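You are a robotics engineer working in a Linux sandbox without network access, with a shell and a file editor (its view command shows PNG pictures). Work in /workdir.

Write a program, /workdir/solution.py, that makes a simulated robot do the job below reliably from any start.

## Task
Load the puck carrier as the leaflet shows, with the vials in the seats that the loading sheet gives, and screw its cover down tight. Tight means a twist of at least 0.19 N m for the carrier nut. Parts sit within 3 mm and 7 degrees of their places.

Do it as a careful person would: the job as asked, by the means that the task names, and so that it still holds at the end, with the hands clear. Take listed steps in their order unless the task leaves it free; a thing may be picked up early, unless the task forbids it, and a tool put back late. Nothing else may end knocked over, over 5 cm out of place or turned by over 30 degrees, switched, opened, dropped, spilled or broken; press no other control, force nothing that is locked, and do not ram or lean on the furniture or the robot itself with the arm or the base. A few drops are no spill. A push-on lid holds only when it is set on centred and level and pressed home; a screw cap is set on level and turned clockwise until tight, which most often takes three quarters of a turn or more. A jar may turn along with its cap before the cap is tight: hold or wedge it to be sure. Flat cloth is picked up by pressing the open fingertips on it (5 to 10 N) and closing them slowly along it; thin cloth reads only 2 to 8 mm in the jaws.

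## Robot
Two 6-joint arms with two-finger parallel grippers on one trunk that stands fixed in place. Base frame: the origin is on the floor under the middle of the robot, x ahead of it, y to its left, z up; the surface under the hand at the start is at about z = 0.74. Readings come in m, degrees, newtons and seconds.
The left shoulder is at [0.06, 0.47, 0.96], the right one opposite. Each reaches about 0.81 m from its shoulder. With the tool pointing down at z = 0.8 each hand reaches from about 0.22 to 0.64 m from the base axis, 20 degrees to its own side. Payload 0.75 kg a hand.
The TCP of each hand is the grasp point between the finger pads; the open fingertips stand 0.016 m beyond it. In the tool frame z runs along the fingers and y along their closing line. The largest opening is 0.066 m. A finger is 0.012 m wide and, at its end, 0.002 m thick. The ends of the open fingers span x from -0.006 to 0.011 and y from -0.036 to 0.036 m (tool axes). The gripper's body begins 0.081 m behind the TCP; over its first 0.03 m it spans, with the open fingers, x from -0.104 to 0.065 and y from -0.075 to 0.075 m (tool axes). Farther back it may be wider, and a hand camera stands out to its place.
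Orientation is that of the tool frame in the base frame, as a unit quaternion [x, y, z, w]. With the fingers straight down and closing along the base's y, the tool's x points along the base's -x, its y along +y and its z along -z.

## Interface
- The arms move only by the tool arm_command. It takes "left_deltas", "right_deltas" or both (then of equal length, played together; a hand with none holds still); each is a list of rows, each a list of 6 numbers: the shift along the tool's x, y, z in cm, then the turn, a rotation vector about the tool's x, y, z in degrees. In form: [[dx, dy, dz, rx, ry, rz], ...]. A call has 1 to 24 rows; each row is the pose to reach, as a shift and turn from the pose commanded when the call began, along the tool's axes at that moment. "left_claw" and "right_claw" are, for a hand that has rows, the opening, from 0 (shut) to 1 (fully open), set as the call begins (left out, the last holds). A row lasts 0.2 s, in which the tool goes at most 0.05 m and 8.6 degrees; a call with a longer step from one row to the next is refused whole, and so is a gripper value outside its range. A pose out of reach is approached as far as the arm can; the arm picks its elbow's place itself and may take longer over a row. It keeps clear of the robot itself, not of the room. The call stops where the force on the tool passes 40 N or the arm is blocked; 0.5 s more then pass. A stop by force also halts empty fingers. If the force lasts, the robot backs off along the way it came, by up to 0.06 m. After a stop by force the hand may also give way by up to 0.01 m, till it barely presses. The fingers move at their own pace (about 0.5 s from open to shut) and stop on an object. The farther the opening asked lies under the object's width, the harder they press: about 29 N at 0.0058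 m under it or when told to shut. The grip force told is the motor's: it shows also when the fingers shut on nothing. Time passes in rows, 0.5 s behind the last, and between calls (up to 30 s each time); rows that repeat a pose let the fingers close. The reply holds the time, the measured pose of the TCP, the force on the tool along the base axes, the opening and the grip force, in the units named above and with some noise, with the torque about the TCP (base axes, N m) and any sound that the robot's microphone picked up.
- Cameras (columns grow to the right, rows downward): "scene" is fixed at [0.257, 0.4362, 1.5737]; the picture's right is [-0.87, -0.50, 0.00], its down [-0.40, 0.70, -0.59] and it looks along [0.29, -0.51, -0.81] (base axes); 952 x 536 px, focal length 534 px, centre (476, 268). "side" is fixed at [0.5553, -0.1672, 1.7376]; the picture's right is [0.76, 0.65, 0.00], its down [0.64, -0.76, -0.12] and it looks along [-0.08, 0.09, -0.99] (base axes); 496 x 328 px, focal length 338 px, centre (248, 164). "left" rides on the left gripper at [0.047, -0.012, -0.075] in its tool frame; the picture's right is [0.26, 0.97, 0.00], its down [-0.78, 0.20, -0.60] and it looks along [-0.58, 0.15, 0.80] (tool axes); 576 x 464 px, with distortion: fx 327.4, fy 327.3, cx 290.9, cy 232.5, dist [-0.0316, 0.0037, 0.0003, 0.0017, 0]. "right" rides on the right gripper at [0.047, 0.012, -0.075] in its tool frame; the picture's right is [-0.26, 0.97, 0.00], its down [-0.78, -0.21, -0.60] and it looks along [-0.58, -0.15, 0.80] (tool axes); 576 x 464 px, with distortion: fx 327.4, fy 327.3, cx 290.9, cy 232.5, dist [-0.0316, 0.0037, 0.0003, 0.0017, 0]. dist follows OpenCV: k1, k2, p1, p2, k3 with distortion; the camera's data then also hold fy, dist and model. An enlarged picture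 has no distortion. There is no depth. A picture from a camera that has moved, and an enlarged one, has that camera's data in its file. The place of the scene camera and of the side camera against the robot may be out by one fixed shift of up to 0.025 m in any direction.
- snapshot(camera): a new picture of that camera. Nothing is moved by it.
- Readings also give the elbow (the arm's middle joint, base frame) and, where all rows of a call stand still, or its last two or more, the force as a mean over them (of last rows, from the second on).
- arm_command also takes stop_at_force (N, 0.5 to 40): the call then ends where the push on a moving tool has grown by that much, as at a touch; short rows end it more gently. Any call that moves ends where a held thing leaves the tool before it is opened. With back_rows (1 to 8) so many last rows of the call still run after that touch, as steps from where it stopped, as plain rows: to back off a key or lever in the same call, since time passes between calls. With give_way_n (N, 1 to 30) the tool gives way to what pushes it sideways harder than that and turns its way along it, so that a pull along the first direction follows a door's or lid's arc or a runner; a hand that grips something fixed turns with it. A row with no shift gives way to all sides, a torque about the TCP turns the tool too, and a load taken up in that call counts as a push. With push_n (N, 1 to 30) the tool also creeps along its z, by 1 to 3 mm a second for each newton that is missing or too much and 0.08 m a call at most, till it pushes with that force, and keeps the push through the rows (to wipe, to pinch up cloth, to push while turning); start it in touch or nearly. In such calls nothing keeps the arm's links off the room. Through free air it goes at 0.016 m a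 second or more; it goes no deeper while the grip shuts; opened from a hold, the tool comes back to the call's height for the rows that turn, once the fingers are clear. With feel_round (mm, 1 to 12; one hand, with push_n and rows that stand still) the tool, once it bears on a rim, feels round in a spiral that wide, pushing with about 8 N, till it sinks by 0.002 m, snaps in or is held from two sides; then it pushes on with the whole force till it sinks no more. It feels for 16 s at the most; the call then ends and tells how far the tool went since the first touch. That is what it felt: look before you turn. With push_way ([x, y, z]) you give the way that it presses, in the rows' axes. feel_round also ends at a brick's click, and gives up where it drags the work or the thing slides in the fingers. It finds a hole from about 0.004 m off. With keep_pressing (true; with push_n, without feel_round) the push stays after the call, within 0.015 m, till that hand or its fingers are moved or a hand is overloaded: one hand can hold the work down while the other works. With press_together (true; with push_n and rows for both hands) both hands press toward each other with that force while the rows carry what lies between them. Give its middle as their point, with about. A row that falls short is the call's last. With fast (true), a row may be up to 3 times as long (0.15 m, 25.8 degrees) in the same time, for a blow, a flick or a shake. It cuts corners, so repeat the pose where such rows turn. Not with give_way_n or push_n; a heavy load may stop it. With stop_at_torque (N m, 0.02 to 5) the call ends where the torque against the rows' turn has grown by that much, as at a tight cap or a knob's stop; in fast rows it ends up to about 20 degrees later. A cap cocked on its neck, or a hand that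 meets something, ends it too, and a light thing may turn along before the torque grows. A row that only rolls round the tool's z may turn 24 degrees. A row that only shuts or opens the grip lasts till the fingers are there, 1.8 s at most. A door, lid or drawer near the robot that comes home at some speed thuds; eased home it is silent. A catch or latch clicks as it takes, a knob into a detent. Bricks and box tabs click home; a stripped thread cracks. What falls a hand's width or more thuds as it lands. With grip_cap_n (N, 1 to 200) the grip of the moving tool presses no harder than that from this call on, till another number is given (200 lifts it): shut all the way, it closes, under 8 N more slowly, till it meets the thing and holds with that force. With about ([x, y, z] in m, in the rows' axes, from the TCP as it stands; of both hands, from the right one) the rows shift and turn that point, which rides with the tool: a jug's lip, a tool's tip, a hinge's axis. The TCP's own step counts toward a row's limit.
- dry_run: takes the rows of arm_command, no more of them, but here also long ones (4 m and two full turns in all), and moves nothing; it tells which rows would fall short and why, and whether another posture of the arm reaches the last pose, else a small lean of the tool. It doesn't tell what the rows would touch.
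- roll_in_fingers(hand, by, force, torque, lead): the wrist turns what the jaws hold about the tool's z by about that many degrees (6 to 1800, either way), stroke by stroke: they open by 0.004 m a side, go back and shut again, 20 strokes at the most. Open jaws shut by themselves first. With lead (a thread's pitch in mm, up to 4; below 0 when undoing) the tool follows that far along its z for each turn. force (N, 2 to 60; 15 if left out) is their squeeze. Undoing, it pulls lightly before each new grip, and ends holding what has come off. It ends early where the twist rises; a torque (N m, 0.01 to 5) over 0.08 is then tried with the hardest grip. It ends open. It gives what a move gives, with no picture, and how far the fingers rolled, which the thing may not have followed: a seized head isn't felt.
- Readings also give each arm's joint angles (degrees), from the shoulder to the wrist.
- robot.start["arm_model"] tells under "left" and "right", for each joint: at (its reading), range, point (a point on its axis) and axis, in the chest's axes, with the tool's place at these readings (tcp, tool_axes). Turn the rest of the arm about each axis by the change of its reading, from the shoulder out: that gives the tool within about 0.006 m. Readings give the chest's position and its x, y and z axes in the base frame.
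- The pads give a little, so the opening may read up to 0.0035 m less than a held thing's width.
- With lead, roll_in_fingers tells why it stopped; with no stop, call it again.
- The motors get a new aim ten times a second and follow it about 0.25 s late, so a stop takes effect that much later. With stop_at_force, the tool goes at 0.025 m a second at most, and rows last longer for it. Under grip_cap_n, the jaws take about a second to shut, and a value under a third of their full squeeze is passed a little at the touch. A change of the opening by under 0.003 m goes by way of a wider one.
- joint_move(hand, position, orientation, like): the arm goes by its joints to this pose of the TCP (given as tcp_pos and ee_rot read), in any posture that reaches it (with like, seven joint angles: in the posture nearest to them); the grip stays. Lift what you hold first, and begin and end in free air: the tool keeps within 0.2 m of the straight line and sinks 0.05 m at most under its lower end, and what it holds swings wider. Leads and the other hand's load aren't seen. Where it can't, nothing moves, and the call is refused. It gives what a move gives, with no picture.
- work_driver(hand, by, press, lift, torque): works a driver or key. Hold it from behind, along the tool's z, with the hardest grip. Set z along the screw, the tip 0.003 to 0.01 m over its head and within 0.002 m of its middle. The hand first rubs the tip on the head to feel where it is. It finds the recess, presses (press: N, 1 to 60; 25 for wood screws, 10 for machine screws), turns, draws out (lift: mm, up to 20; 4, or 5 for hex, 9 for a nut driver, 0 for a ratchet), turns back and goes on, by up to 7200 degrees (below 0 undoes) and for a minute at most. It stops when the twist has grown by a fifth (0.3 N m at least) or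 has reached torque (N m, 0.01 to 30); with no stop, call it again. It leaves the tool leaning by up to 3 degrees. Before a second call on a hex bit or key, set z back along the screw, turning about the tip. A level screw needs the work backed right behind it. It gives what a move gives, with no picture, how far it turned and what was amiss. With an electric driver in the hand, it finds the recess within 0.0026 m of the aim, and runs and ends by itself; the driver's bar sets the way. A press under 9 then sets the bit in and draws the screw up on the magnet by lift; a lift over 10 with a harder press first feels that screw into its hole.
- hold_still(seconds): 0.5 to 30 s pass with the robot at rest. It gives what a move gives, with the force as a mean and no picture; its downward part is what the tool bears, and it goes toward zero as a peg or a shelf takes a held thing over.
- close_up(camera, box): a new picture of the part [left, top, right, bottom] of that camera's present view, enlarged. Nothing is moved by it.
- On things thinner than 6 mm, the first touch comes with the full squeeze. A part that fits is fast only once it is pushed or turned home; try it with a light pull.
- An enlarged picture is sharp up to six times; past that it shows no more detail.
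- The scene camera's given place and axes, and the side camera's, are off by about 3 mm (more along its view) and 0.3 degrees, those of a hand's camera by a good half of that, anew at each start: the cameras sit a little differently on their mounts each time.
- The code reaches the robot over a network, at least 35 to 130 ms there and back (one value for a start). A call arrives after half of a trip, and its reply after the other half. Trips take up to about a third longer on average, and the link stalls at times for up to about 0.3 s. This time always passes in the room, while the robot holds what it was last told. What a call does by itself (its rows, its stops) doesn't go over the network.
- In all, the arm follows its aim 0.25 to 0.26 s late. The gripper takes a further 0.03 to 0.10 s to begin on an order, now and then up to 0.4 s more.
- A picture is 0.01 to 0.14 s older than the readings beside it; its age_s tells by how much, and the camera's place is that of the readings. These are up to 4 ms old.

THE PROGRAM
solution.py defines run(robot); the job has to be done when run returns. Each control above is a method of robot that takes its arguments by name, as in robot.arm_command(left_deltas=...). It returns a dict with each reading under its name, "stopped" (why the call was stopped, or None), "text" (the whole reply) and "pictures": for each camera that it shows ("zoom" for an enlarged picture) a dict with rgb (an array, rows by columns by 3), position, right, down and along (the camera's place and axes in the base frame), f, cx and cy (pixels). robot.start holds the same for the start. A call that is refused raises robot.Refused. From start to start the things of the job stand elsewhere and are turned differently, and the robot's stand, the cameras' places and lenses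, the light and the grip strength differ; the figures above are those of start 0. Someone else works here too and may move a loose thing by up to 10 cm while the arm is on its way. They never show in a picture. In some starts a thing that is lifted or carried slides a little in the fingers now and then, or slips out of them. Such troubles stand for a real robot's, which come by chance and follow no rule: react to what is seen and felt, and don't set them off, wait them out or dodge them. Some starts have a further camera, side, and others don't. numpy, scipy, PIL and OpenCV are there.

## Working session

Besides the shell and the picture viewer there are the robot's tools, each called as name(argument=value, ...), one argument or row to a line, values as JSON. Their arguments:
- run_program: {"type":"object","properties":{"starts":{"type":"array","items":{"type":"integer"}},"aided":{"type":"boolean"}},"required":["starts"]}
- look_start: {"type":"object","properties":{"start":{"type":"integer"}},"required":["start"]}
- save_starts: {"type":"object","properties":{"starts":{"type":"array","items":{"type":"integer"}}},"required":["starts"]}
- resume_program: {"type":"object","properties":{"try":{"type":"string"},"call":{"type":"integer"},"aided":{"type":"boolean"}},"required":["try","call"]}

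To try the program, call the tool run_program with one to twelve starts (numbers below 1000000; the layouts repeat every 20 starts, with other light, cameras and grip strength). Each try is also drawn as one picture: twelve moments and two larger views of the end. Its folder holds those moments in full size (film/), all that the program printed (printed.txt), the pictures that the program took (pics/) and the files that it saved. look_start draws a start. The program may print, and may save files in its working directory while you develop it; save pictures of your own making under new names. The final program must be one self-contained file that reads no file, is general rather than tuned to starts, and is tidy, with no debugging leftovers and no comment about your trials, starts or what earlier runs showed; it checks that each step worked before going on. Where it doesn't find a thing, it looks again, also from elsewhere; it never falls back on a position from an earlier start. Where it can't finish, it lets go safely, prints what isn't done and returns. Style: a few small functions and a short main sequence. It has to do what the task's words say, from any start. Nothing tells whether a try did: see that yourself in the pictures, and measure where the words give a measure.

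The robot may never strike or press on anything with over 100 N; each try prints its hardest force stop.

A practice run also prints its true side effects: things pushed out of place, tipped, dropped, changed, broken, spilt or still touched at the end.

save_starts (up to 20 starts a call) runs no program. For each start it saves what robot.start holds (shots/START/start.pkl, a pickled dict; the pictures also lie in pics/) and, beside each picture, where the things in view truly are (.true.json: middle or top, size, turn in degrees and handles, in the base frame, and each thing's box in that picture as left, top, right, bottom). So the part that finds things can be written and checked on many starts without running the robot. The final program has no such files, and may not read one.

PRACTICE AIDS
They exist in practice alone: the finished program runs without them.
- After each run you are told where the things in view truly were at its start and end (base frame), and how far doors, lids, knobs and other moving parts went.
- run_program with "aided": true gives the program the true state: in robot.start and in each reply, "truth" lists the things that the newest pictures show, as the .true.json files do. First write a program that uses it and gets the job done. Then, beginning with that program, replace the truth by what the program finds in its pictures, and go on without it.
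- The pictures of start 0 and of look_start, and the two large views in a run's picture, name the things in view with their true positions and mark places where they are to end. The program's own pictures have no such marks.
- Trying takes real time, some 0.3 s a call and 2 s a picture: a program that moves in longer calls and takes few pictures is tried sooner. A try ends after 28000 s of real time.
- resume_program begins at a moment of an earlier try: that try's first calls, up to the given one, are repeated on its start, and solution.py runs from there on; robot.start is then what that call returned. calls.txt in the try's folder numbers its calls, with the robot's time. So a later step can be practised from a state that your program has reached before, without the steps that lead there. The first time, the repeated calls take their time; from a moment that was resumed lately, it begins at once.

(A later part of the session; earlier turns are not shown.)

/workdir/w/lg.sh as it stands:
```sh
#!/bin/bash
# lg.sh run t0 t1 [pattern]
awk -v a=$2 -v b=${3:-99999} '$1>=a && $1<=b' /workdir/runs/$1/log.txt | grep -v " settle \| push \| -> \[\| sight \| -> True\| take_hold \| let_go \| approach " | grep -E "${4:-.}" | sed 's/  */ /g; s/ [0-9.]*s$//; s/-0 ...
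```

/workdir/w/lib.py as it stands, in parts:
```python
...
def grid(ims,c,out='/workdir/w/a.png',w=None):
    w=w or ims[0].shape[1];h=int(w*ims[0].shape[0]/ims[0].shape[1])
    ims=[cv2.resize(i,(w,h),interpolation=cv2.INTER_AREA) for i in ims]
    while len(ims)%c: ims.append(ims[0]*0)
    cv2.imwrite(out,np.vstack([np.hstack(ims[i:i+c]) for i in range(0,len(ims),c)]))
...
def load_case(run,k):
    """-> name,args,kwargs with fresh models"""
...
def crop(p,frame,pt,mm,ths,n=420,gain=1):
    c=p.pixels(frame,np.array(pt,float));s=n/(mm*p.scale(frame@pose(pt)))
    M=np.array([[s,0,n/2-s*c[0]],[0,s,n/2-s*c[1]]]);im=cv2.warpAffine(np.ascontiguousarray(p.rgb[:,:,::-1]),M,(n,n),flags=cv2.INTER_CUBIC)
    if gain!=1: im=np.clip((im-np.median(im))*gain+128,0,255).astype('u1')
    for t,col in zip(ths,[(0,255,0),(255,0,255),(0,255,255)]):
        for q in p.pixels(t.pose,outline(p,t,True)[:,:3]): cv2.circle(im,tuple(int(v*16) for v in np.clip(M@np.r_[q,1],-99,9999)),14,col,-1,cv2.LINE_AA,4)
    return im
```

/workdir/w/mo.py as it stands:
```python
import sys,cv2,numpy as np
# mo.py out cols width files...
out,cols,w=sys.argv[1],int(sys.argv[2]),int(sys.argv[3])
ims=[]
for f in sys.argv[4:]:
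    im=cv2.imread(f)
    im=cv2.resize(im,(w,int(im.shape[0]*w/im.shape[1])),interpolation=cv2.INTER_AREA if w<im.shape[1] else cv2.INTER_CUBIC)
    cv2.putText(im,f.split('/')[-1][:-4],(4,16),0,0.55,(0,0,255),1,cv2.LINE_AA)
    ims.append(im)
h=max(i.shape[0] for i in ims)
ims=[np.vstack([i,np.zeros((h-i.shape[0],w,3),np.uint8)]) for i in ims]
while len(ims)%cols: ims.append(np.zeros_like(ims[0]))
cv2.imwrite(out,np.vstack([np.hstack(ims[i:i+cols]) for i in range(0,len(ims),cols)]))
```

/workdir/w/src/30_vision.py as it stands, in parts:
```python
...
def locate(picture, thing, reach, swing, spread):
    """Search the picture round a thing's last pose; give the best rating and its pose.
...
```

run_program(
  starts=[3,5],
  aided=true,
)

```text
start 3: the program ran to its end; ended at 1995 s after 1359 calls; force stops 0; side effects: none; picture: runs/023_start3/film.png
truly, at the start (base frame, m): puck carrier middle [0.528, -0.046, 0.779], turned -99.0 degrees; orange vial puck middle [0.483, 0.165, 0.763], turned 81.0 degrees; teal vial puck middle [0.489, 0.285, 0.763], turned -87.0 degrees; red sample vial middle [0.625, -0.276, 0.763], turned 93.0 degrees; yellow sample vial middle [0.57, -0.203, 0.763], turned 93.0 degrees; blue sample vial middle [0.579, -0.355, 0.763], turned 93.0 degrees; green sample vial middle [0.62, -0.2, 0.763], turned 93.0 degrees; black sample vial middle [0.575, -0.279, 0.763], turned 93.0 degrees; green sample vial middle [0.577, -0.317, 0.763], turned 93.0 degrees; blue sample vial middle [0.629, -0.352, 0.763], turned 93.0 degrees; red sample vial middle [0.572, -0.241, 0.763], turned 93.0 degrees; yellow sample vial middle [0.627, -0.314, 0.763], turned 93.0 degrees; carrier cover middle [0.614, 0.219, 0.763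], turned -93.0 degrees; carrier nut middle [0.541, 0.223, 0.76], turned 87.0 degrees; vial board middle [0.54, -0.281, 0.746], turned -87.0 degrees; puck board middle [0.546, 0.222, 0.75], turned -93.0 degrees
truly, at the end (base frame, m): puck carrier middle [0.326, -0.017, 0.779], turned -149.0 degrees; orange vial puck middle [0.365, 0.007, 0.763], turned 33.0 degrees; teal vial puck middle [0.288, -0.039, 0.763], turned -151.0 degrees; red sample vial middle [0.348, -0.004, 0.778], turned 114.0 degrees; yellow sample vial middle [0.284, -0.019, 0.778], turned 125.0 degrees; blue sample vial middle [0.303, -0.054, 0.778], turned -151.0 degrees; green sample vial middle [0.387, 0.006, 0.778], turned 113.0 degrees; black sample vial middle [0.371, -0.014, 0.778], turned -168.0 degrees; green sample vial middle [0.306, -0.029, 0.778], turned -128.0 degrees; blue sample vial middle [0.373, 0.026, 0.778], turned 119.0 degrees; red sample vial middle [0.267, -0.037, 0.778], turned 144.0 degrees; yellow sample vial middle [0.349, 0.02, 0.778], turned 138.0 degrees; carrier cover middle [0.326, -0.017, 0.803], turned -149.0 degrees; carrier nut middle [0.542, 0.228, 0.763], turned 89.0 degrees; vial board middle [0.54, -0.281, 0.746], turned -87.0 degrees; puck board middle [0.546, 0.222, 0.75], turned -93.0 degrees
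Trouble: test drop orange puck.
Trouble: test drop teal puck.
Trouble: test drop blue vial.
Trouble: the fallen blue vial is not to be seen.
Trouble: the fallen blue vial is not to be seen.
Trouble: the fingers missed the fallen blue vial.
Trouble: test drop green vial.
Trouble: test drop yellow vial.
Trouble: test drop cover.
Trouble: test drop nut.
Trouble: test drop nut.
Trouble: test drop nut.
Trouble: test drop nut.
Trouble: the hand does not get to the nut.
Trouble: the hand does not get to the nut.
Trouble: the hand does not get to the nut.
Trouble: the hand does not get to the nut.
Giving up, since a step fails again and again. Not done: nut.

start 5: the program ran to its end; ended at 2045 s after 1449 calls; force stops 0; side effects: none; picture: runs/023_start5/film.png
truly, at the start (base frame, m): puck carrier middle [0.528, -0.019, 0.779], turned -88.0 degrees; orange vial puck middle [0.478, 0.156, 0.763], turned 79.0 degrees; teal vial puck middle [0.488, 0.276, 0.763], turned -89.0 degrees; red sample vial middle [0.588, -0.274, 0.763], turned 81.0 degrees; yellow sample vial middle [0.55, -0.191, 0.763], turned 81.0 degrees; blue sample vial middle [0.527, -0.341, 0.763], turned 81.0 degrees; green sample vial middle [0.6, -0.199, 0.763], turned 81.0 degrees; black sample vial middle [0.539, -0.266, 0.763], turned 81.0 degrees; green sample vial middle [0.533, -0.304, 0.763], turned 81.0 degrees; blue sample vial middle [0.576, -0.349, 0.763], turned 81.0 degrees; red sample vial middle [0.544, -0.229, 0.763], turned 81.0 degrees; yellow sample vial middle [0.582, -0.311, 0.763], turned 81.0 degrees; carrier cover middle [0.611, 0.205, 0.763], turned -95.0 degrees; carrier nut middle [0.538, 0.211, 0.76], turned 85.0 degrees; puck board middle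 [0.543, 0.211, 0.75], turned -95.0 degrees; vial board middle [0.504, -0.261, 0.746], turned -99.0 degrees
truly, at the end (base frame, m): puck carrier middle [0.316, -0.007, 0.779], turned -122.0 degrees; orange vial puck middle [0.341, 0.031, 0.763], turned 58.0 degrees; teal vial puck middle [0.291, -0.045, 0.763], turned -121.0 degrees; red sample vial middle [0.33, 0.014, 0.778], turned 113.0 degrees; yellow sample vial middle [0.277, -0.029, 0.778], turned 151.0 degrees; blue sample vial middle [0.312, -0.049, 0.778], turned 6.0 degrees; green sample vial middle [0.36, 0.039, 0.778], turned 125.0 degrees; black sample vial middle [0.354, 0.015, 0.778], turned 147.0 degrees; green sample vial middle [0.302, -0.027, 0.778], turned 18.0 degrees; blue sample vial middle [0.34, 0.052, 0.778], turned 117.0 degrees; red sample vial middle [0.272, -0.053, 0.778], turned 150.0 degrees; yellow sample vial middle [0.32, 0.036, 0.778], turned 128.0 degrees; carrier cover middle [0.316, -0.008, 0.803], turned -122.0 degrees; carrier nut middle [0.539, 0.214, 0.762], turned 90.0 degrees; vial board middle [0.504, -0.26, 0.746], turned -99.0 degrees; puck board middle [0.543, 0.211, 0.75], turned -95.0 degrees
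Trouble: test drop orange puck.
Trouble: test drop teal puck.
Trouble: test drop blue vial.
Trouble: the hand does not get to the blue vial.
Trouble: the hand does not get to the fallen blue vial.
Trouble: the blue vial is not to be seen.
Trouble: test drop green vial.
Trouble: the hand does not get to the green vial.
Trouble: test drop yellow vial.
Trouble: the fingers missed the fallen yellow vial.
Trouble: test drop cover.
Trouble: test drop nut.
Trouble: test drop nut.
Trouble: the hand does not get to the nut.
Trouble: the hand does not get to the nut.
Trouble: the hand does not get to the nut.
Trouble: the hand does not get to the nut.
Trouble: the hand does not get to the nut.
Trouble: the hand does not get to the nut.
Giving up, since a step fails again and again. Not done: nut.
```

```bash
cd /workdir; for s in 3 5; do echo == $s; W=130 w/lg.sh 023_start$s 1000 9999 'locate.* nut |!!' | sed -n '/DROP nut/,$p' | head -32; done
```

```text
== 3
1706.5 !! DROP nut
1710.3 !! Trouble('test drop nut')
1727.2 locate c861 P309 nut (40, 12) r=0.41 [543.5 222.7 747.3 -27.1 0] d [5.3 1.9 1.3 0 0 0]
1728.4 locate c863 P310 nut (40, 12) r=0.46 [534.9 226.3 762.2 -21.2 0] d [-9.3 -0.7 14.9 0 0 5.9]
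1731.1 locate c864 P311 nut (20, 6) r=0.49 [538.5 225.2 757 -22.7 0] d [3.7 0.7 -5.2 0 0 4.4]
1732.2 locate c865 P312 nut (20, 6) r=0.49 [538.8 225 756.1 -24.2 0] d [0.3 0 -0.9 0 0 2.9]
1740.8 !! DROP nut
1744.5 !! Trouble('test drop nut')
1761.2 locate c867 P314 nut (40, 12) r=0.43 [536 226.1 759.8 -26.8 0] d [-3.6 2.3 13.8 0 0 0]
1762.6 locate c869 P315 nut (40, 12) r=0.44 [533.8 227.5 764.8 -20.9 0] d [-2.5 0.3 5 0 0 5.9]
1764.8 locate c870 P316 nut (20, 6) r=0.50 [539.3 225.4 756.6 -24.3 0] d [5.8 0.5 -8.2 0 0 2.8]
1765.9 locate c871 P317 nut (20, 6) r=0.48 [539.3 225.1 756.4 -22 0] d [0.1 -0.2 -0.2 0 0 5]
1774.7 !! DROP nut
1778.2 !! Trouble('test drop nut')
1794.3 locate c873 P319 nut (40, 12) r=0.45 [535.3 225.6 761.7 -39.3 3] d [-4.9 -1.2 15.7 0.6 -2.9 -12.4]
1795.6 locate c875 P320 nut (40, 12) r=0.45 [528.5 228.6 761.5 -45.2 0] d [-2 -0.3 1.9 0 0 -5.9]
1798.1 locate c876 P321 nut (20, 6) r=0.46 [536.8 225.1 754.6 -26.8 0] d [8.9 0.7 -6.9 0 0 0.5]
1799.3 locate c877 P322 nut (20, 6) r=0.45 [542.2 223.4 746.4 -21.2 0] d [5.6 0.9 -8.2 0 0 6]
1800.3 locate c878 P323 nut (20, 6) r=0.48 [539.4 223.9 752.4 -32.9 0] d [-2.6 -0.8 6 0 0 -5.8]
1808.9 !! DROP nut
1812.6 !! Trouble('test drop nut')
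1829.2 locate c880 P325 nut (40, 12) r=0.33 [538.3 231.6 757.3 -14.9 3] d [-7.2 6.1 11.3 0.1 -3 12]
1829.2 locate c881 P326 nut (120, 180) r=0.29 [556.5 233.4 728.9 -73.6 0] d [8.2 16 -17.1 0 0 -46.7]
1829.2 locate c882 P326 nut (120, 180) r=0.37 [533.6 234.5 767.1 -132.4 3] d [-12.7 6.5 3.1 3 -1.7 -105.5]
1829.2 locate c883 P326 nut (120, 180) r=0.36 [532.3 234.9 768.4 -55.9 0] d [-14.1 6.4 -13.6 0 0 -29]
1829.2 locate c884 P326 nut (120, 180) r=0.34 [530.8 235.5 771.1 -178.8 0] d [-15.7 6.2 -30.9 0 0 -151.9]
1860.7 locate c886 P327 nut (40, 12) r=0.42 [526.5 237.1 766.8 -138.4 3] d [0.8 -2.1 1.5 2.8 1.2 -6]
1863.2 locate c887 P328 nut (20, 6) r=0.29 [530.5 235.4 763.2 -32.7 0] d [11.1 0.8 -1.8 0 0 -6.1]
1865.3 locate c888 P329 nut (40, 12) r=0.37 [519.8 240 764.7 -20.6 3] d [-0.5 0.1 -0.3 0.2 -3 6]
1867.8 locate c889 P330 nut (20, 6) r=0.31 [530.5 233.3 751.2 -32.7 0] d [18.6 -0.4 -11.3 0 0 -6]
1870.1 locate c890 P331 nut (40, 12) r=0.33 [516.4 239.2 751.3 -26.7 0] d [3.4 -1.5 -11.2 0 0 0]
1870.1 locate c891 P332 nut (120, 180) r=0.33 [512.7 241.7 761.1 -45.3 0] d [-1 -0.9 -1.4 0 0 -18.6]
== 5
1735.3 !! DROP nut
1739.1 !! Trouble('test drop nut')
1755.6 locate c1006 P330 nut (40, 12) r=0.45 [530.7 208.4 761.8 -28.8 0] d [-5.9 0 15.8 0 0 0]
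1757.3 locate c1008 P331 nut (40, 12) r=0.45 [531.4 208.6 762.9 -40.8 0] d [0.5 0.5 1 0 0 -12]
1760.1 locate c1009 P332 nut (20, 6) r=0.46 [535.6 206.5 757.3 -28.6 0] d [4.7 0.2 -5.6 0 0 0.5]
1769.8 !! DROP nut
1773.3 !! Trouble('test drop nut')
1789.7 locate c1011 P334 nut (40, 12) r=0.28 [544.3 212.3 750.5 -41 3] d [4.8 11 4.5 0.6 -3 -12]
1789.7 locate c1012 P335 nut (120, 180) r=0.28 [545.6 211.5 748.7 -86.8 3] d [6.3 10.9 2.7 1.8 -2.6 -57.8]
1789.7 locate c1013 P335 nut (120, 180) r=0.26 [541.4 213.4 754.7 95.2 0] d [1.7 10.5 -9.3 0 0 124.1]
1789.7 locate c1014 P335 nut (120, 180) r=0.27 [523.5 213.8 777.2 -124.6 3] d [-14.2 2.2 -4.8 2.7 -2.1 -95.6]
1789.7 locate c1015 P335 nut (120, 180) r=0.27 [521.2 217.3 783.6 -113.4 0] d [-17.9 4.2 -18.4 0 0 -84.4]
1825 locate c1016 P336 nut (130, 180) r=0.40 [542.2 218.1 746.1 10.4 0] d [0.2 15.1 0.1 0 0 39.4]
1825 locate c1017 P337 nut (130, 180) r=0.33 [544 214.7 745.3 61 0] d [3.3 12.9 -0.7 0 0 90]
1831 locate c1018 P338 nut (40, 12) r=0.33 [534.1 209.7 760 10 0] d [-9.5 -6.8 14 0 0 -0.4]
1833.2 locate c1020 P339 nut (40, 12) r=0.37 [532.2 213.2 765.3 10.5 0] d [-1.3 3.8 5.3 0 0 0.5]
1835.5 locate c1021 P340 nut (20, 6) r=0.30 [536.6 210.6 758.4 -28.7 0] d [5.1 -0.2 -6.9 0 0 -0.1]
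1837.7 locate c1022 P341 nut (40, 12) r=0.38 [532.3 212.4 764.9 -16.6 3] d [0.5 -0.7 -0.5 0 -3 11.9]
1840.3 locate c1023 P342 nut (20, 6) r=0.30 [532.8 211.7 759.4 -28.7 0] d [7 0.3 -3.2 0 0 0]
1842.5 locate c1024 P343 nut (40, 12) r=0.36 [526.2 214.1 761.9 -28.8 3] d [0 -0.7 -0.7 0.3 -3 -0.1]
1845.2 locate c1025 P344 nut (20, 6) r=0.28 [530.2 212 757.2 -22.9 0] d [10.8 0.7 -2.5 0 0 6]
1845.2 !! Trouble('the hand does not get to the nut')
1862.5 locate c1027 P346 nut (40, 12) r=0.36 [530.1 213.4 765.5 -22.9 0] d [10 1.8 5.8 0 0 6]
1864.3 locate c1029 P347 nut (40, 12) r=0.36 [532.5 212.8 764.3 -16.9 3] d [2.5 0.4 -1.2 -0.1 -3 6]
1866.9 locate c1030 P348 nut (20, 6) r=0.27 [530.6 212 760.1 -23.2 0] d [5.6 -0.9 -2 0 0 5.4]
1869.3 locate c1031 P349 nut (40, 12) r=0.36 [526.9 214.4 761.4 -28.8 3] d [1.2 -0.5 -0.7 0.3 -3 -0.1]
1871.9 locate c1032 P350 nut (20, 6) r=0.27 [530.5 212.3 756.3 -35 0] d [10.4 0.6 -2.9 0 0 -6.2]
1874.1 locate c1033 P351 nut (40, 12) r=0.35 [519.9 217.2 761.4 -22.8 0] d [-1.3 -0.3 2.3 0 0 6]
1876.7 locate c1034 P352 nut (20, 6) r=0.28 [529.7 212.6 757.9 -34.8 0] d [10.9 0.7 -3.6 0 0 -6]
1876.7 !! Trouble('the hand does not get to the nut')
1894 locate c1036 P354 nut (40, 12) r=0.38 [530.6 213.6 765.1 -16.9 3] d [11.2 2 3.7 0 -3 11.9]
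1895.4 locate c1038 P355 nut (40, 12) r=0.37 [526 215 762.3 -16.9 3] d [1.9 -0.5 0 -0.3 -3 -0.1]
```

```bash
cd /workdir && cat > w/t18.py <<'EOF'
exec(open('/workdir/w/lib.py').read())
ims=[]
for x in sys.argv[1:]:
    if '_' in x: run=x;continue
    n,a,kw=load_case(run,int(x));p,t=a[:2];r,F=locate(*a,**kw);t.pose=F
    ims.append(crop(p,t.pose,(0,0,t.face/2),max(70,3*t.radius),[t] if os.environ.get('OV') else [],n=390));print(x,r)
grid(ims,4)
EOF
grep -h 'locate.* nut ' runs/023_start3/log.txt | head -6 | cut -c1-80; python3 w/t18.py 023_start3 $(grep -h 'locate.* nut (20' runs/023_start3/log.txt | head -1 | sed 's/.*locate c\([0-9]*\).*/\1/') 865 871 878 887 023_start5 1009 1021 1019
```

```text
   7.1   locate c14 P8 nut (110, 180) r=0.50 [538.1 231.2 757.0 -112.5 0.1] d [4
1695.2        locate c858 P306 nut (40, 12) r=0.44 [534.6 226.7 761.6 -100.5 0.0
1697.7       locate c859 P307 nut (20, 6) r=0.49 [538.8 224.6 756.4 -22.7 0.0] d
1727.2    locate c861 P309 nut (40, 12) r=0.41 [543.5 222.7 747.3 -27.1 0.0] d [
1728.4        locate c863 P310 nut (40, 12) r=0.46 [534.9 226.3 762.2 -21.2 0.0]
1731.1       locate c864 P311 nut (20, 6) r=0.49 [538.5 225.2 757.0 -22.7 0.0] d
859 0.49351088149393957
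865 0.4897367045193215
871 0.4826733909279077
878 0.47937193702256914
887 0.287696304019365
1009 0.45940181047824896
1021 0.29683089280448216Traceback (most recent call last):
  File "/workdir/w/t18.py", line 5, in <module>
    n,a,kw=load_case(run,int(x));p,t=a[:2];r,F=locate(*a,**kw);t.pose=F
                                               ~~~~~~^^^^^^^^^
TypeError: locate() missing 1 required positional argument: 'spread'
```

```bash
cd /workdir && python3 w/t18.py 023_start3 859 865 871 878 887 023_start5 1009 1021 1016
```

```text
859 0.49351088149393957
865 0.4897367045193215
871 0.4826733909279077
878 0.47937193702256914
887 0.287696304019365
1009 0.45940181047824896
1021 0.29683089280448216
1016 0.39535860748978835
```

View /workdir/w/a.png

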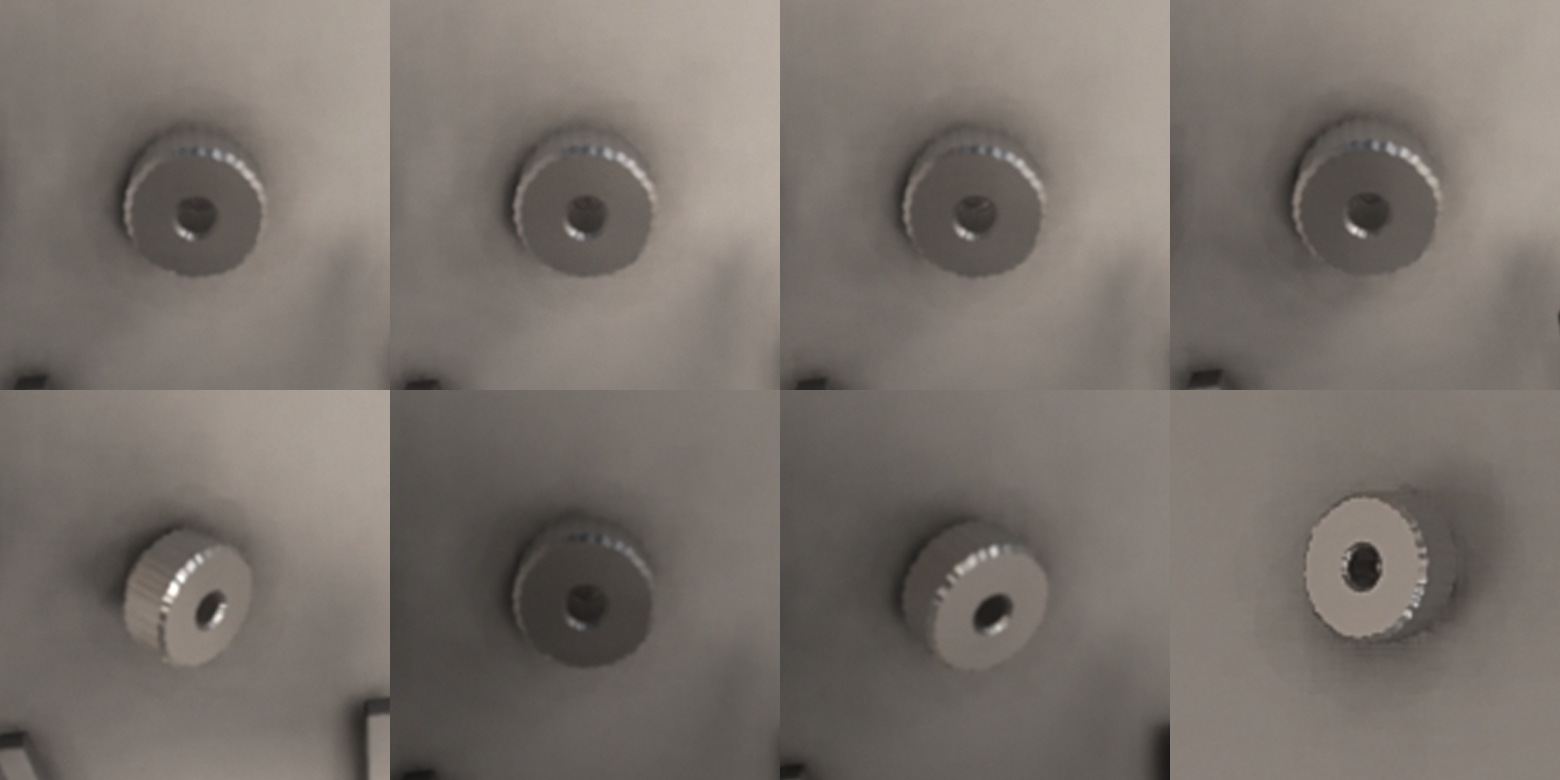

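```bash
cd /workdir && for s in 3 5; do echo == $s; awk '/lodged/{m=0;on=1} on&&/ fit c/{split($0,a,"r=");v=substr(a[2],1,4)+0; if(v>m){m=v;l=$0}} on&&/-> (True|False)/{print l; on=0} /!!|stand_up|set_down|put_in.*vial/{print substr($0,1,70)}' runs/023_start$s/log.txt | sed 's/  */ /g' | grep vial | head -34; done; ls runs/019_start10/film; grep -n 'set_nut' runs/023_start*/log.txt | cut -c1-150
```

```text
== 3
 383.4 !! DROP blue vial
 386.9 !! Trouble('test drop blue vial')
 411.2 fit c169 (P71) blue vial r=0.04 d [-0.2 -0.0 0.0 -0.8 -0.3 0.0]
 416.6 stand_up right blue vial (carrier,yellow vial,red vial,black
 532.2 !! Trouble('the fallen blue vial is not to be seen')
 557.9 fit c223 (P92) blue vial r=0.04 d [-0.8 -0.4 -0.0 -0.1 -2.6 0.0]
 563.9 stand_up right blue vial (carrier,yellow vial,red vial,black
 648.0 !! Trouble('the fallen blue vial is not to be seen')
 674.6 fit c276 (P112) blue vial r=0.05 d [-0.8 -0.5 -0.0 0.4 -2.0 0.0]
 680.8 stand_up right blue vial (carrier,yellow vial,red vial,black
 804.8 set_down right fallen blue vial
 840.3 !! Trouble('the fingers missed the fallen blue vial')
 857.3 fit c341 (P140) blue vial r=0.05 d [-0.8 0.4 -0.0 -0.2 -2.4 -0.0]
 863.6 stand_up right blue vial (carrier,yellow vial,red vial,black
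 890.3 set_down right fallen blue vial
 925.9 set_down right blue vial
 959.5 put_in right blue vial teal puck [-6.5 20.0 6.0 -155.5 0.0] 
1001.7 !! DROP green vial
1005.2 !! Trouble('test drop green vial')
1022.3 fit c429 (P166) green vial r=0.07 d [-0.6 0.8 0.1 -2.7 -1.0 0.0]
1027.0 stand_up right green vial (carrier,yellow vial,red vial,blac
1046.7 set_down right fallen green vial
1084.0 set_down right green vial
1116.1 put_in right green vial teal puck [-21.0 0.0 6.0 -133.7 0.0]
1158.4 !! DROP yellow vial
1162.3 !! Trouble('test drop yellow vial')
1178.7 fit c516 (P194) yellow vial r=0.05 d [-0.1 0.1 -0.0 -1.0 -0.8 0.0]
1184.1 stand_up right yellow vial (carrier,red vial,black vial,gree
1200.3 set_down right fallen yellow vial
1238.5 set_down right yellow vial
1270.8 put_in right yellow vial teal puck [-6.5 -20.0 6.0 169.7 0.0
1316.3 put_in right red vial teal puck [17.0 -12.3 6.0 -140.0 0.0] 
1359.1 put_in right blue vial orange puck [17.0 12.3 6.0 3.8 0.0] (
1401.3 put_in right yellow vial orange puck [-6.5 20.0 6.0 25.2 0.0
== 5
 384.4 !! DROP blue vial
 388.0 !! Trouble('test drop blue vial')
 412.9 fit c163 (P66) blue vial r=0.13 d [-0.1 0.1 -0.3 0.1 -0.7 -0.0]
 436.3 !! Trouble('the hand does not get to the blue vial')
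 455.2 fit c207 (P77) blue vial r=0.11 d [-0.0 0.1 -0.1 0.4 -0.1 0.0]
 462.7 stand_up right blue vial (carrier,yellow vial,red vial,black
 485.4 set_down right fallen blue vial
 550.7 fit c277 (P94) blue vial r=0.05 d [-0.8 0.4 -0.1 0.6 -2.2 0.0]
 603.2 !! Trouble('the blue vial is not to be seen')
 621.2 fit c332 (P115) blue vial r=0.05 d [-0.9 0.3 -0.1 1.0 -3.3 0.0]
 628.7 stand_up right blue vial (carrier,yellow vial,red vial,black
 650.8 set_down right fallen blue vial
 687.7 set_down right blue vial
 728.4 put_in right blue vial teal puck [-6.5 20.0 6.0 -174.7 0.0] 
 769.2 !! DROP green vial
 773.0 !! Trouble('test drop green vial')
 790.8 fit c399 (P143) green vial r=0.33 d [-0.5 0.6 -0.2 1.1 -0.8 0.0]
 812.2 !! Trouble('the hand does not get to the green vial')
 828.1 fit c444 (P154) green vial r=0.29 d [-0.4 0.5 -0.2 1.7 -0.2 -0.0]
 835.9 stand_up right green vial (carrier,yellow vial,red vial,blac
 893.8 set_down right fallen green vial
 939.0 set_down right green vial
 980.5 put_in right green vial teal puck [-21.0 0.0 6.0 -144.3 0.0]
1035.8 !! DROP yellow vial
1039.6 !! Trouble('test drop yellow vial')
1055.9 fit c557 (P185) yellow vial r=0.06 d [-0.3 -0.1 -0.0 0.1 -0.9 -0.0]
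1061.5 stand_up right yellow vial (carrier,red vial,black vial,gree
1076.1 set_down right fallen yellow vial
1110.8 !! Trouble('the fingers missed the fallen yellow vial')
1127.1 fit c605 (P198) yellow vial r=0.05 d [-0.7 0.3 -0.0 0.2 -2.0 0.0]
1133.8 stand_up right yellow vial (carrier,red vial,black vial,gree
1154.2 set_down right fallen yellow vial
1190.8 set_down right yellow vial
1229.9 put_in right yellow vial teal puck [-6.5 -20.0 6.0 171.2 0.0
00_0s.png
01_42s.png
02_80s.png
03_133s.png
04_188s.png
05_266s.png
06_365s.png
07_504s.png
08_661s.png
09_821s.png
10_961s.png
11_1115s.png
runs/023_start3/log.txt:2447:1687.1   set_nut left nut carrier [0.0 0.0 71.5 0.0 0.0] @call 1166 c857
runs/023_start3/log.txt:2488:1727.2   set_nut left nut carrier [0.0 0.0 71.5 0.0 0.0] @call 1190 c862
runs/023_start3/log.txt:2531:1761.2   set_nut left nut carrier [0.0 0.0 71.5 0.0 0.0] @call 1216 c868
runs/023_start3/log.txt:2574:1794.3   set_nut left nut carrier [0.0 0.0 71.5 0.0 0.0] @call 1242 c874
runs/023_start3/log.txt:2623:1829.2   set_nut left nut carrier [0.0 0.0 71.5 0.0 0.0] @call 1271 c885
runs/023_start3/log.txt:2661:1900.5   set_nut left nut carrier [0.0 0.0 71.5 0.0 0.0] @call 1294 c895
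runs/023_start3/log.txt:2698:1930.6   set_nut left nut carrier [0.0 0.0 71.5 0.0 0.0] @call 1316 c904
runs/023_start3/log.txt:2735:1959.8   set_nut left nut carrier [0.0 0.0 71.5 0.0 0.0] @call 1338 c913
runs/023_start5/log.txt:2728:1707.3   set_nut left nut carrier [0.0 0.0 71.5 0.0 0.0] @call 1249 c1001
runs/023_start5/log.txt:2777:1755.6   set_nut left nut carrier [0.0 0.0 71.5 0.0 0.0] @call 1281 c1007
runs/023_start5/log.txt:2830:1831.0   set_nut left nut carrier [0.0 0.0 71.5 0.0 0.0] @call 1313 c1019
runs/023_start5/log.txt:2867:1862.5   set_nut left nut carrier [0.0 0.0 71.5 0.0 0.0] @call 1335 c1028
runs/023_start5/log.txt:2904:1894.0   set_nut left nut carrier [0.0 0.0 71.5 0.0 0.0] @call 1357 c1037
runs/023_start5/log.txt:2948:1945.5   set_nut left nut carrier [0.0 0.0 71.5 0.0 0.0] @call 1385 c1050
runs/023_start5/log.txt:2985:1976.4   set_nut left nut carrier [0.0 0.0 71.5 0.0 0.0] @call 1407 c1059
runs/023_start5/log.txt:3023:2020.0   set_nut left nut carrier [0.0 0.0 71.5 0.0 0.0] @call 1430 c1069
```

```bash
cd /workdir && W=110 w/lg.sh 023_start3 416 500 'locate|!!' | head -16; echo; W=110 w/lg.sh 023_start3 770 841 'locate|!!|steer|claw|set_down' | tail -42
```

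```text
 416.6 locate c180 P74 blue vial (15, 0) r=0.07 [574.8 -355.9 737.5 11.5 0] d [2 -11.6 -8.5 0 0 0]
 416.6 locate c181 P74 blue vial (15, 0) r=0.07 [571 -357.3 746.5 11.5 0] d [-2 -12.3 -17.5 0 0 0]
 416.6 locate c182 P75 blue vial (110, 0) r=0.36 [497.6 -338.9 757.8 11.5 3] d [-70.3 20.4 11.8 0.8 -2.9 0]
 419.9 locate c183 P76 fallen blue vial (40, 12) r=0.20 [616.1 -348 756.8 2.4 3] d [45.5 -3.1 4.8 0.3 -3 2.4]
 419.9 locate c184 P77 fallen blue vial (120, 180) r=0.52 [639.7 -347.1 756 3.2 0] d [69.1 -2.2 10 0 0 3.2]
 419.9 locate c185 P77 fallen blue vial (120, 180) r=0.52 [639.2 -347.1 756.5 3.2 0] d [68.7 -2.2 -7.5 0 0 3.2
 453.4 locate c186 P78 fallen blue vial (20, 6) r=0.29 [637.4 -357.8 749.8 -7.8 0] d [-2.8 -10.6 -6.2 0 0 -11]
 456 locate c187 P79 fallen blue vial (40, 12) r=0.40 [642.2 -350.5 743.5 0.1 3] d [2.3 -3.5 -12.6 -0.1 3 -3.1
 456 locate c188 P80 fallen blue vial (120, 180) r=0.39 [643.6 -350.4 741.9 2.1 0] d [3.8 -3.5 -14.2 0 0 -1.1]
 476.8 locate c189 P81 fallen blue vial (130, 180) r=0.47 [638.9 -367.3 751.8 109.5 0] d [-1.9 -20.1 -4.3 0 0 
 483.5 locate c190 P82 fallen blue vial (40, 12) r=0.25 [638.7 -340.7 734.8 102 0] d [25.1 -8.7 -21.2 0 0 -7.5
 483.5 locate c191 P83 fallen blue vial (120, 180) r=0.41 [640 -342.8 739.9 35.4 0] d [22.7 -9.2 -16.2 0 0 -74

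 786.4 locate c305 P130 fallen blue vial (400, 180) r=0.47 [618.8 -523.8 745.7 178 0] d [143.7 -70.7 1.3 0 0 -
 792.5 locate c306 P131 fallen blue vial (40, 12) r=0.67 [629.1 -544.5 743.6 -172.1 0.1] d [-11.1 20.4 -0.9 0 
 794.9 locate c307 P132 fallen blue vial (20, 6) r=0.67 [623.9 -546.4 740.2 -171.6 0] d [5.3 1.2 -3.3 0 0 0.4]
 796 locate c308 P133 fallen blue vial (20, 6) r=0.67 [623.3 -545.7 740.9 -171.7 0] d [0.6 -0.8 0.7 0 0 -0.1]
 797.3 claw call#422 28 -> 28.3 0.1
 799 steer [0 -0.3 -7.3] left [-1.1 -0.2 -2] F [3.6 -0.9 -1.1] w 28.3 pl 22 66 33
 800 steer [-1.1 -0.2 -11] left [0.5 -0.3 -0.3] F [2.1 0 -0.1] w 28.3 pl 22 66 33
 801 steer [0.5 -0.3 -7.3] left [0.5 -0.3 -0.7] F [-5 1.2 1.7] w 28.3 pl 22 66 33
 802 claw call#427 0 -> 10.2 32.9
 804.8 steer [0 0 40] left [2.3 -0.3 4.4] F [3.3 -0.7 -1] w 10.2 pl 22 66 33
 804.8 set_down right fallen blue vial
 811.2 steer [-9.3 -5.6 -4] left [-1.2 3.9 1.7] F [3.3 1.6 -0.9] w 10.2 pl 18 67 33
 812 steer [-1.2 3.9 -4] left [-1.7 1.2 -1.3] F [2 0.2 -0.2] w 10.2 pl 20 67 33
 812.7 steer [-1.7 1.2 -4] left [-0.7 0 -0.6] F [0.9 0.9 0] w 10.2 pl 20 67 33
 813.5 steer [-0.7 0 -4] left [0.9 0 -0.9] F [0 -0.3 0.5] w 10.2 pl 20 67 33
 814.3 steer [0.9 0 -4] left [1.3 0.3 1.5] F [-2.6 -1.3 0.7] w 10.2 pl 21 67 35
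 815 steer [1.3 0.3 -4] left [0.4 -0.3 -1.4] F [-5.9 -2.7 4.9] w 10.2 pl 21 67 35
 815.8 steer [0.4 -0.3 -4] left [-0.1 -0.1 -2.9] F [-6.5 -3.7 7.8] w 10.2 pl 21 67 35
 817.5 claw call#438 26.2 -> 26.2 0
 819.7 steer [0 0 45] left [-0.1 -1.4 3.1] F [0.1 -0.6 -1.4] w 26.5 pl 18 67 35
 820.7 claw call#440 66 -> 65.7 0
 825.7 locate c309 P134 fallen blue vial (40, 12) r=0.58 [502.1 -281.4 753.7 94.3 0.1] d [3.3 -5.7 1.3 0 0.1 -
 830.3 locate c310 P135 fallen blue vial (20, 6) r=0.65 [497 -278.9 747.6 93.6 0.1] d [2.6 4.9 -6.1 0 0.1 -0.7
 831.2 locate c311 P136 fallen blue vial (20, 6) r=0.64 [495.4 -278.1 749.4 94.4 0.1] d [0.8 1.6 1.8 0 -0.1 0.
 832.1 locate c312 P137 fallen blue vial (20, 6) r=0.69 [496.1 -278.6 748.6 94 0] d [-0.4 -0.6 -0.8 0 0 -0.4]
 833.3 claw call#449 28 -> 28.1 0
 835 steer [-2.4 -0.9 -10.6] left [1 -0.1 1.7] F [0.2 0.6 -0.8] w 28.1 pl 19 67 35
 836 steer [1 -0.1 -7.3] left [0.3 0 0.5] F [-2.2 -0.3 1.1] w 28.1 pl 19 67 37
 837 steer [0.3 0 -6.5] left [-3.3 -0.9 -3.9] F [-2.1 -0.3 4.2] w 28.1 pl 19 67 37
 837.8 steer [-3.3 -0.9 -3.9] left [-2.9 -1.9 -3.5] F [3.3 0.1 6.9] w 28.1 pl 19 67 37
 838.7 steer [-2.9 -1.9 -3.5] left [-1.6 -1.2 -3.5] F [1 -0.1 10.7] w 27.6 pl 19 67 37
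 839.5 steer [-1.6 -1.2 -3.5] left [-1.5 -1.2 -3.4] F [1.6 0.5 17.2] w 27.6 pl 19 67 37
 840.3 !! Trouble('the fingers missed the fallen blue vial')
```

```bash
cd /workdir && W=100 w/lg.sh 023_start5 413 604 'locate.*vial \(|!!|set_down' | head -42;  python3 w/mo.py w/a.png 3 520 runs/023_start3/ov/07{6,7}.jpg runs/023_start3/ov/080.jpg runs/019_start10/film/11_1115s.png
```

```text
 416.4 locate c186 P67 blue vial (15, 0) r=0.27 [548.3 -353.1 746.7 12.9 0] d [16.6 -4.3 0.7 0 0 0]
 416.4 locate c187 P67 blue vial (15, 0) r=0.27 [538.8 -354.1 765.8 12.9 0] d [7.2 -3.1 1.8 0 0 0]
 416.4 locate c188 P68 blue vial (110, 0) r=0.57 [586.2 -356.8 731.8 12.9 0] d [52.8 -16.3 -14.2 0 0
 420.2 locate c190 P69 blue vial (20, 6) r=0.32 [591.5 -360.9 731.8 12.1 0] d [4.3 -5.2 -0.1 0 0 0]
 422.8 locate c191 P70 blue vial (40, 12) r=0.00 [581.7 -353.1 735.7 12.2 0] d [-3.6 4.6 3.9 0 0 0]
 422.8 locate c192 P71 blue vial (120, 180) r=0.45 [567.1 -343.6 729.3 109 0] d [-15.9 16.9 -2.5 0 0
 430.9 locate c193 P72 blue vial (20, 6) r=0.22 [574 -351.2 720.7 14 0] d [4.9 -9.1 -8.6 0 0 0]
 433.4 locate c194 P73 blue vial (40, 12) r=0.59 [584.6 -355.7 731.2 2 0] d [14 -15.9 1.9 0 0 -12]
 436.3 locate c195 P74 blue vial (20, 6) r=0.34 [597.1 -363.1 726.6 6.3 0] d [10.7 -9.9 -4.6 0 0 -6]
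 436.3 !! Trouble('the hand does not get to the blue vial')
 459.1 locate c230 P78 blue vial (15, 0) r=0.00 [582.4 -353.2 750.8 12.3 0] d [-1.6 2.9 4.8 0 0 0]
 459.1 locate c231 P78 blue vial (15, 0) r=0.09 [578.6 -353.5 758.4 12.3 0] d [-5.4 3.4 -5.6 0 0 0]
 459.1 locate c232 P79 blue vial (110, 0) r=0.43 [540.9 -352.2 764.8 12.3 3] d [-42 12.7 18.8 0.4 3 
 462.7 locate c233 P80 blue vial (15, 0) r=0.00 [584 -354.4 744.4 12.3 0] d [-0.3 1.4 -1.6 0 0 0]
 462.7 locate c234 P80 blue vial (15, 0) r=0.30 [575.8 -354.3 761 12.3 0] d [-8.3 3.2 -3 0 0 0]
 462.7 locate c235 P81 blue vial (110, 0) r=0.31 [574.2 -337.8 718.2 12.3 0] d [-6.4 19.7 -27.8 0 0 
 466.2 locate c236 P82 fallen blue vial (40, 12) r=0.41 [592.4 -351 743.2 8.5 0] d [7.9 4.6 -8.8 0 0
 466.2 locate c237 P83 fallen blue vial (120, 180) r=0.69 [566.4 -344.3 754.6 -160.2 0] d [-18.2 11.
 466.2 locate c238 P83 fallen blue vial (120, 180) r=0.69 [565.7 -344.6 756.4 -160.5 0] d [-18.9 11.
 474.4 locate c239 P84 fallen blue vial (20, 6) r=0.65 [565.4 -344.4 754.6 -160.3 0.1] d [1 -0.2 0 0
 475.6 locate c240 P85 fallen blue vial (20, 6) r=0.65 [565.5 -344 754.4 -160.2 0.1] d [-0.2 -0.4 -0
 485.4 set_down right fallen blue vial
 511.6 locate c241 P86 fallen blue vial (40, 12) r=0.59 [465.5 -255.1 750.2 78.6 0] d [-0.4 -4.2 -5.
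 515.7 locate c242 P87 fallen blue vial (20, 6) r=0.33 [486.6 -262.4 761.9 94.3 0.1] d [-2.8 -22.1 1
 520.1 locate c243 P88 fallen blue vial (40, 12) r=0.60 [467.5 -260 747.5 77.4 0.1] d [-4.3 -3 -2.6 
 524.1 locate c244 P89 fallen blue vial (20, 6) r=0.18 [479.9 -284.2 758.9 63.6 0] d [-20.7 -17.3 11
 528.6 locate c245 P90 fallen blue vial (40, 12) r=0.59 [468.7 -259.7 746.8 77.5 0.1] d [0.8 -1.1 -0
 532.8 locate c246 P91 fallen blue vial (20, 6) r=0.33 [492.7 -260.5 755 80.5 0] d [4.5 -23.6 8.2 0 
 532.8 !! Trouble('the hand does not get to the fallen blue vial')
 554.9 locate c281 P95 blue vial (15, 0) r=0.06 [466.2 -238.9 760.8 76.1 0] d [-12.3 6.6 14.8 0 0 0]
 554.9 locate c282 P95 blue vial (15, 0) r=0.06 [465.1 -239.4 763 76.1 0] d [-13 7.6 -1 0 0 0]
 554.9 locate c283 P96 blue vial (110, 0) r=0.34 [441.7 -288.5 754.4 76.2 3] d [-66.3 18.5 8.4 -2.4 
 558.1 locate c284 P97 blue vial (15, 0) r=0.09 [461 -231 753.2 76.1 0] d [-5.8 13.5 7.2 0 0 0]
 558.1 locate c285 P97 blue vial (15, 0) r=0.09 [473.6 -237.7 765.2 76.1 0] d [-9.3 -0.3 1.2 0 0 0]
 558.1 locate c286 P98 blue vial (110, 0) r=0.46 [448.7 -292.3 751.5 76.2 3] d [-68.2 10.8 5.5 -1.5 
 561.9 locate c288 P99 blue vial (20, 6) r=0.23 [438.2 -311.2 746.4 24.2 0] d [-10.3 -10.1 -6.5 0 0 
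 564.3 locate c289 P100 blue vial (40, 12) r=0.26 [434.6 -309.5 748.1 24.2 0] d [-12.9 -7.1 -4.8 0 0
 564.3 locate c290 P101 blue vial (120, 180) r=0.18 [439.5 -279.6 753.9 127 0] d [3.9 18.3 1.1 0 0 1
 572.5 locate c291 P102 blue vial (130, 180) r=0.42 [571.9 -339 745.6 56.3 0] d [100.3 -90.2 -7.3 0 
 572.5 locate c292 P103 blue vial (130, 180) r=0.35 [454 -184.1 752.2 114.2 0] d [56.2 99.4 -0.7 0 0
 577.7 locate c293 P104 blue vial (40, 12) r=0.04 [571 -339.3 760.5 56.3 0] d [-0.7 0.6 7.6 0 0 0]
 577.7 locate c294 P105 blue vial (120, 180) r=0.24 [562.9 -359.4 753.5 -26.8 3] d [-21.9 -3.8 0.6 0
```

View /workdir/w/a.png

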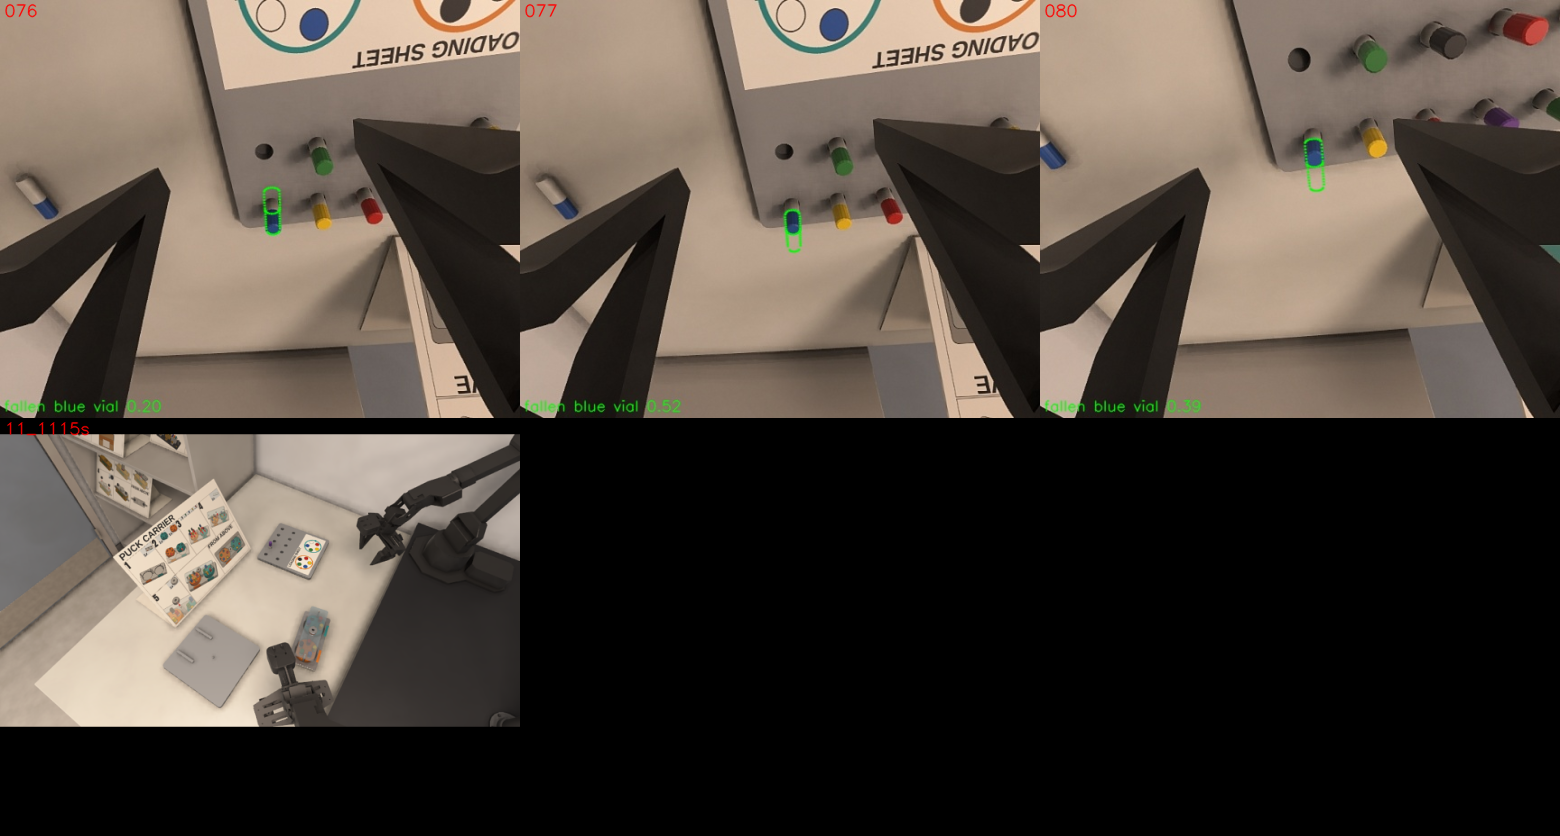

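```bash
cd /workdir && python3 w/mo.py w/a.png 3 520 runs/023_start5/ov/{087,089,068,143,146,147}.jpg; W=100 w/lg.sh 023_start5 790 895 'locate.*vial \(|!!|set_down' | head -30
```

```text
 794.2 locate c425 P144 green vial (15, 0) r=0.30 [552.3 -325.4 728.9 21.5 0] d [3.2 -11.6 -17.1 0 0
 794.2 locate c426 P144 green vial (15, 0) r=0.24 [543.8 -326 743.2 21.5 0] d [-5 -9 -20.8 0 0 0]
 794.2 locate c427 P145 green vial (110, 0) r=0.30 [554 -325.2 726.1 21.5 0] d [4.8 -12 -19.9 0 0 0]
 797.4 locate c428 P146 green vial (15, 0) r=0.20 [534.5 -334.2 768.6 21.5 0] d [-16.7 -13.3 22.6 0 
 797.4 locate c429 P146 green vial (15, 0) r=0.20 [533.1 -334.8 771.4 21.5 0] d [-18.2 -13.3 7.4 0 0
 797.4 locate c430 P147 green vial (110, 0) r=0.54 [620.5 -193.8 732.5 21.5 0] d [114.9 85.7 -13.5 0
 802 locate c432 P148 green vial (20, 6) r=0.02 [623.1 -193.3 727.2 26.2 0] d [2.6 -0.6 -5.3 0 0 0]
 804.6 locate c433 P149 green vial (40, 12) r=0.63 [603.3 -200.4 732.7 38.2 3] d [-18.4 1.7 0.2 0.6 
 807.1 locate c434 P150 green vial (20, 6) r=0.00 [605.8 -199.6 744.1 26.3 0] d [-4.8 0.3 10 0 0 0]
 809.5 locate c435 P151 green vial (40, 12) r=0.58 [611.2 -197.3 735.2 38.3 0] d [1 0.1 1.2 0 0 12]
 812.2 locate c436 P152 green vial (20, 6) r=0.05 [614.2 -192.6 734 26.4 0] d [4.8 2.9 -1.3 0 0 0]
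 812.2 !! Trouble('the hand does not get to the green vial')
 832.5 locate c470 P155 green vial (15, 0) r=0.00 [608.7 -198.9 745.6 26.3 0] d [-2.9 -0.4 -0.4 0 0 
 832.5 locate c471 P155 green vial (15, 0) r=0.08 [602.4 -201.1 761.2 26.3 0] d [-9.5 0.5 -2.8 0 0 0
 832.5 locate c472 P156 green vial (110, 0) r=0.28 [594 -202.8 747.3 26.3 3] d [-17.8 2.7 1.3 -0.4 -
 835.9 locate c473 P157 green vial (15, 0) r=0.11 [604.3 -197.6 755.1 26.3 0] d [-6.3 2.8 9.1 0 0 0]
 835.9 locate c474 P157 green vial (15, 0) r=0.11 [603.8 -198.1 756.4 26.3 0] d [-7 2.5 -7.6 0 0 0]
 835.9 locate c475 P158 green vial (110, 0) r=0.11 [605 -197.1 754.7 26.3 0] d [-5.4 3 8.7 0 0 0]
 839.1 locate c476 P159 fallen green vial (40, 12) r=0.39 [613.7 -196.7 743.7 19.5 0] d [2.6 0.6 -8.
 839.1 locate c477 P160 fallen green vial (120, 180) r=0.37 [613.7 -196.8 743.8 18.4 0] d [2.5 0.5 -
 839.1 locate c478 P160 fallen green vial (120, 180) r=0.38 [613.1 -197 744.9 19.9 0] d [1.9 0.3 -19
 873 locate c479 P161 fallen green vial (130, 180) r=0.64 [549.9 -312.2 750.6 148.1 0] d [-61.3 -115
 878.7 locate c480 P162 fallen green vial (40, 12) r=0.61 [555.8 -321.4 754.8 143.7 0] d [-9.8 4.7 2
 883.4 locate c481 P163 fallen green vial (20, 6) r=0.63 [552.8 -320.1 753.2 144.2 0.1] d [3.2 0.7 -
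 884.7 locate c482 P164 fallen green vial (20, 6) r=0.61 [553.6 -320.5 754 144.1 0.1] d [-0.9 -0.1 0
 893.8 set_down right fallen green vial
```

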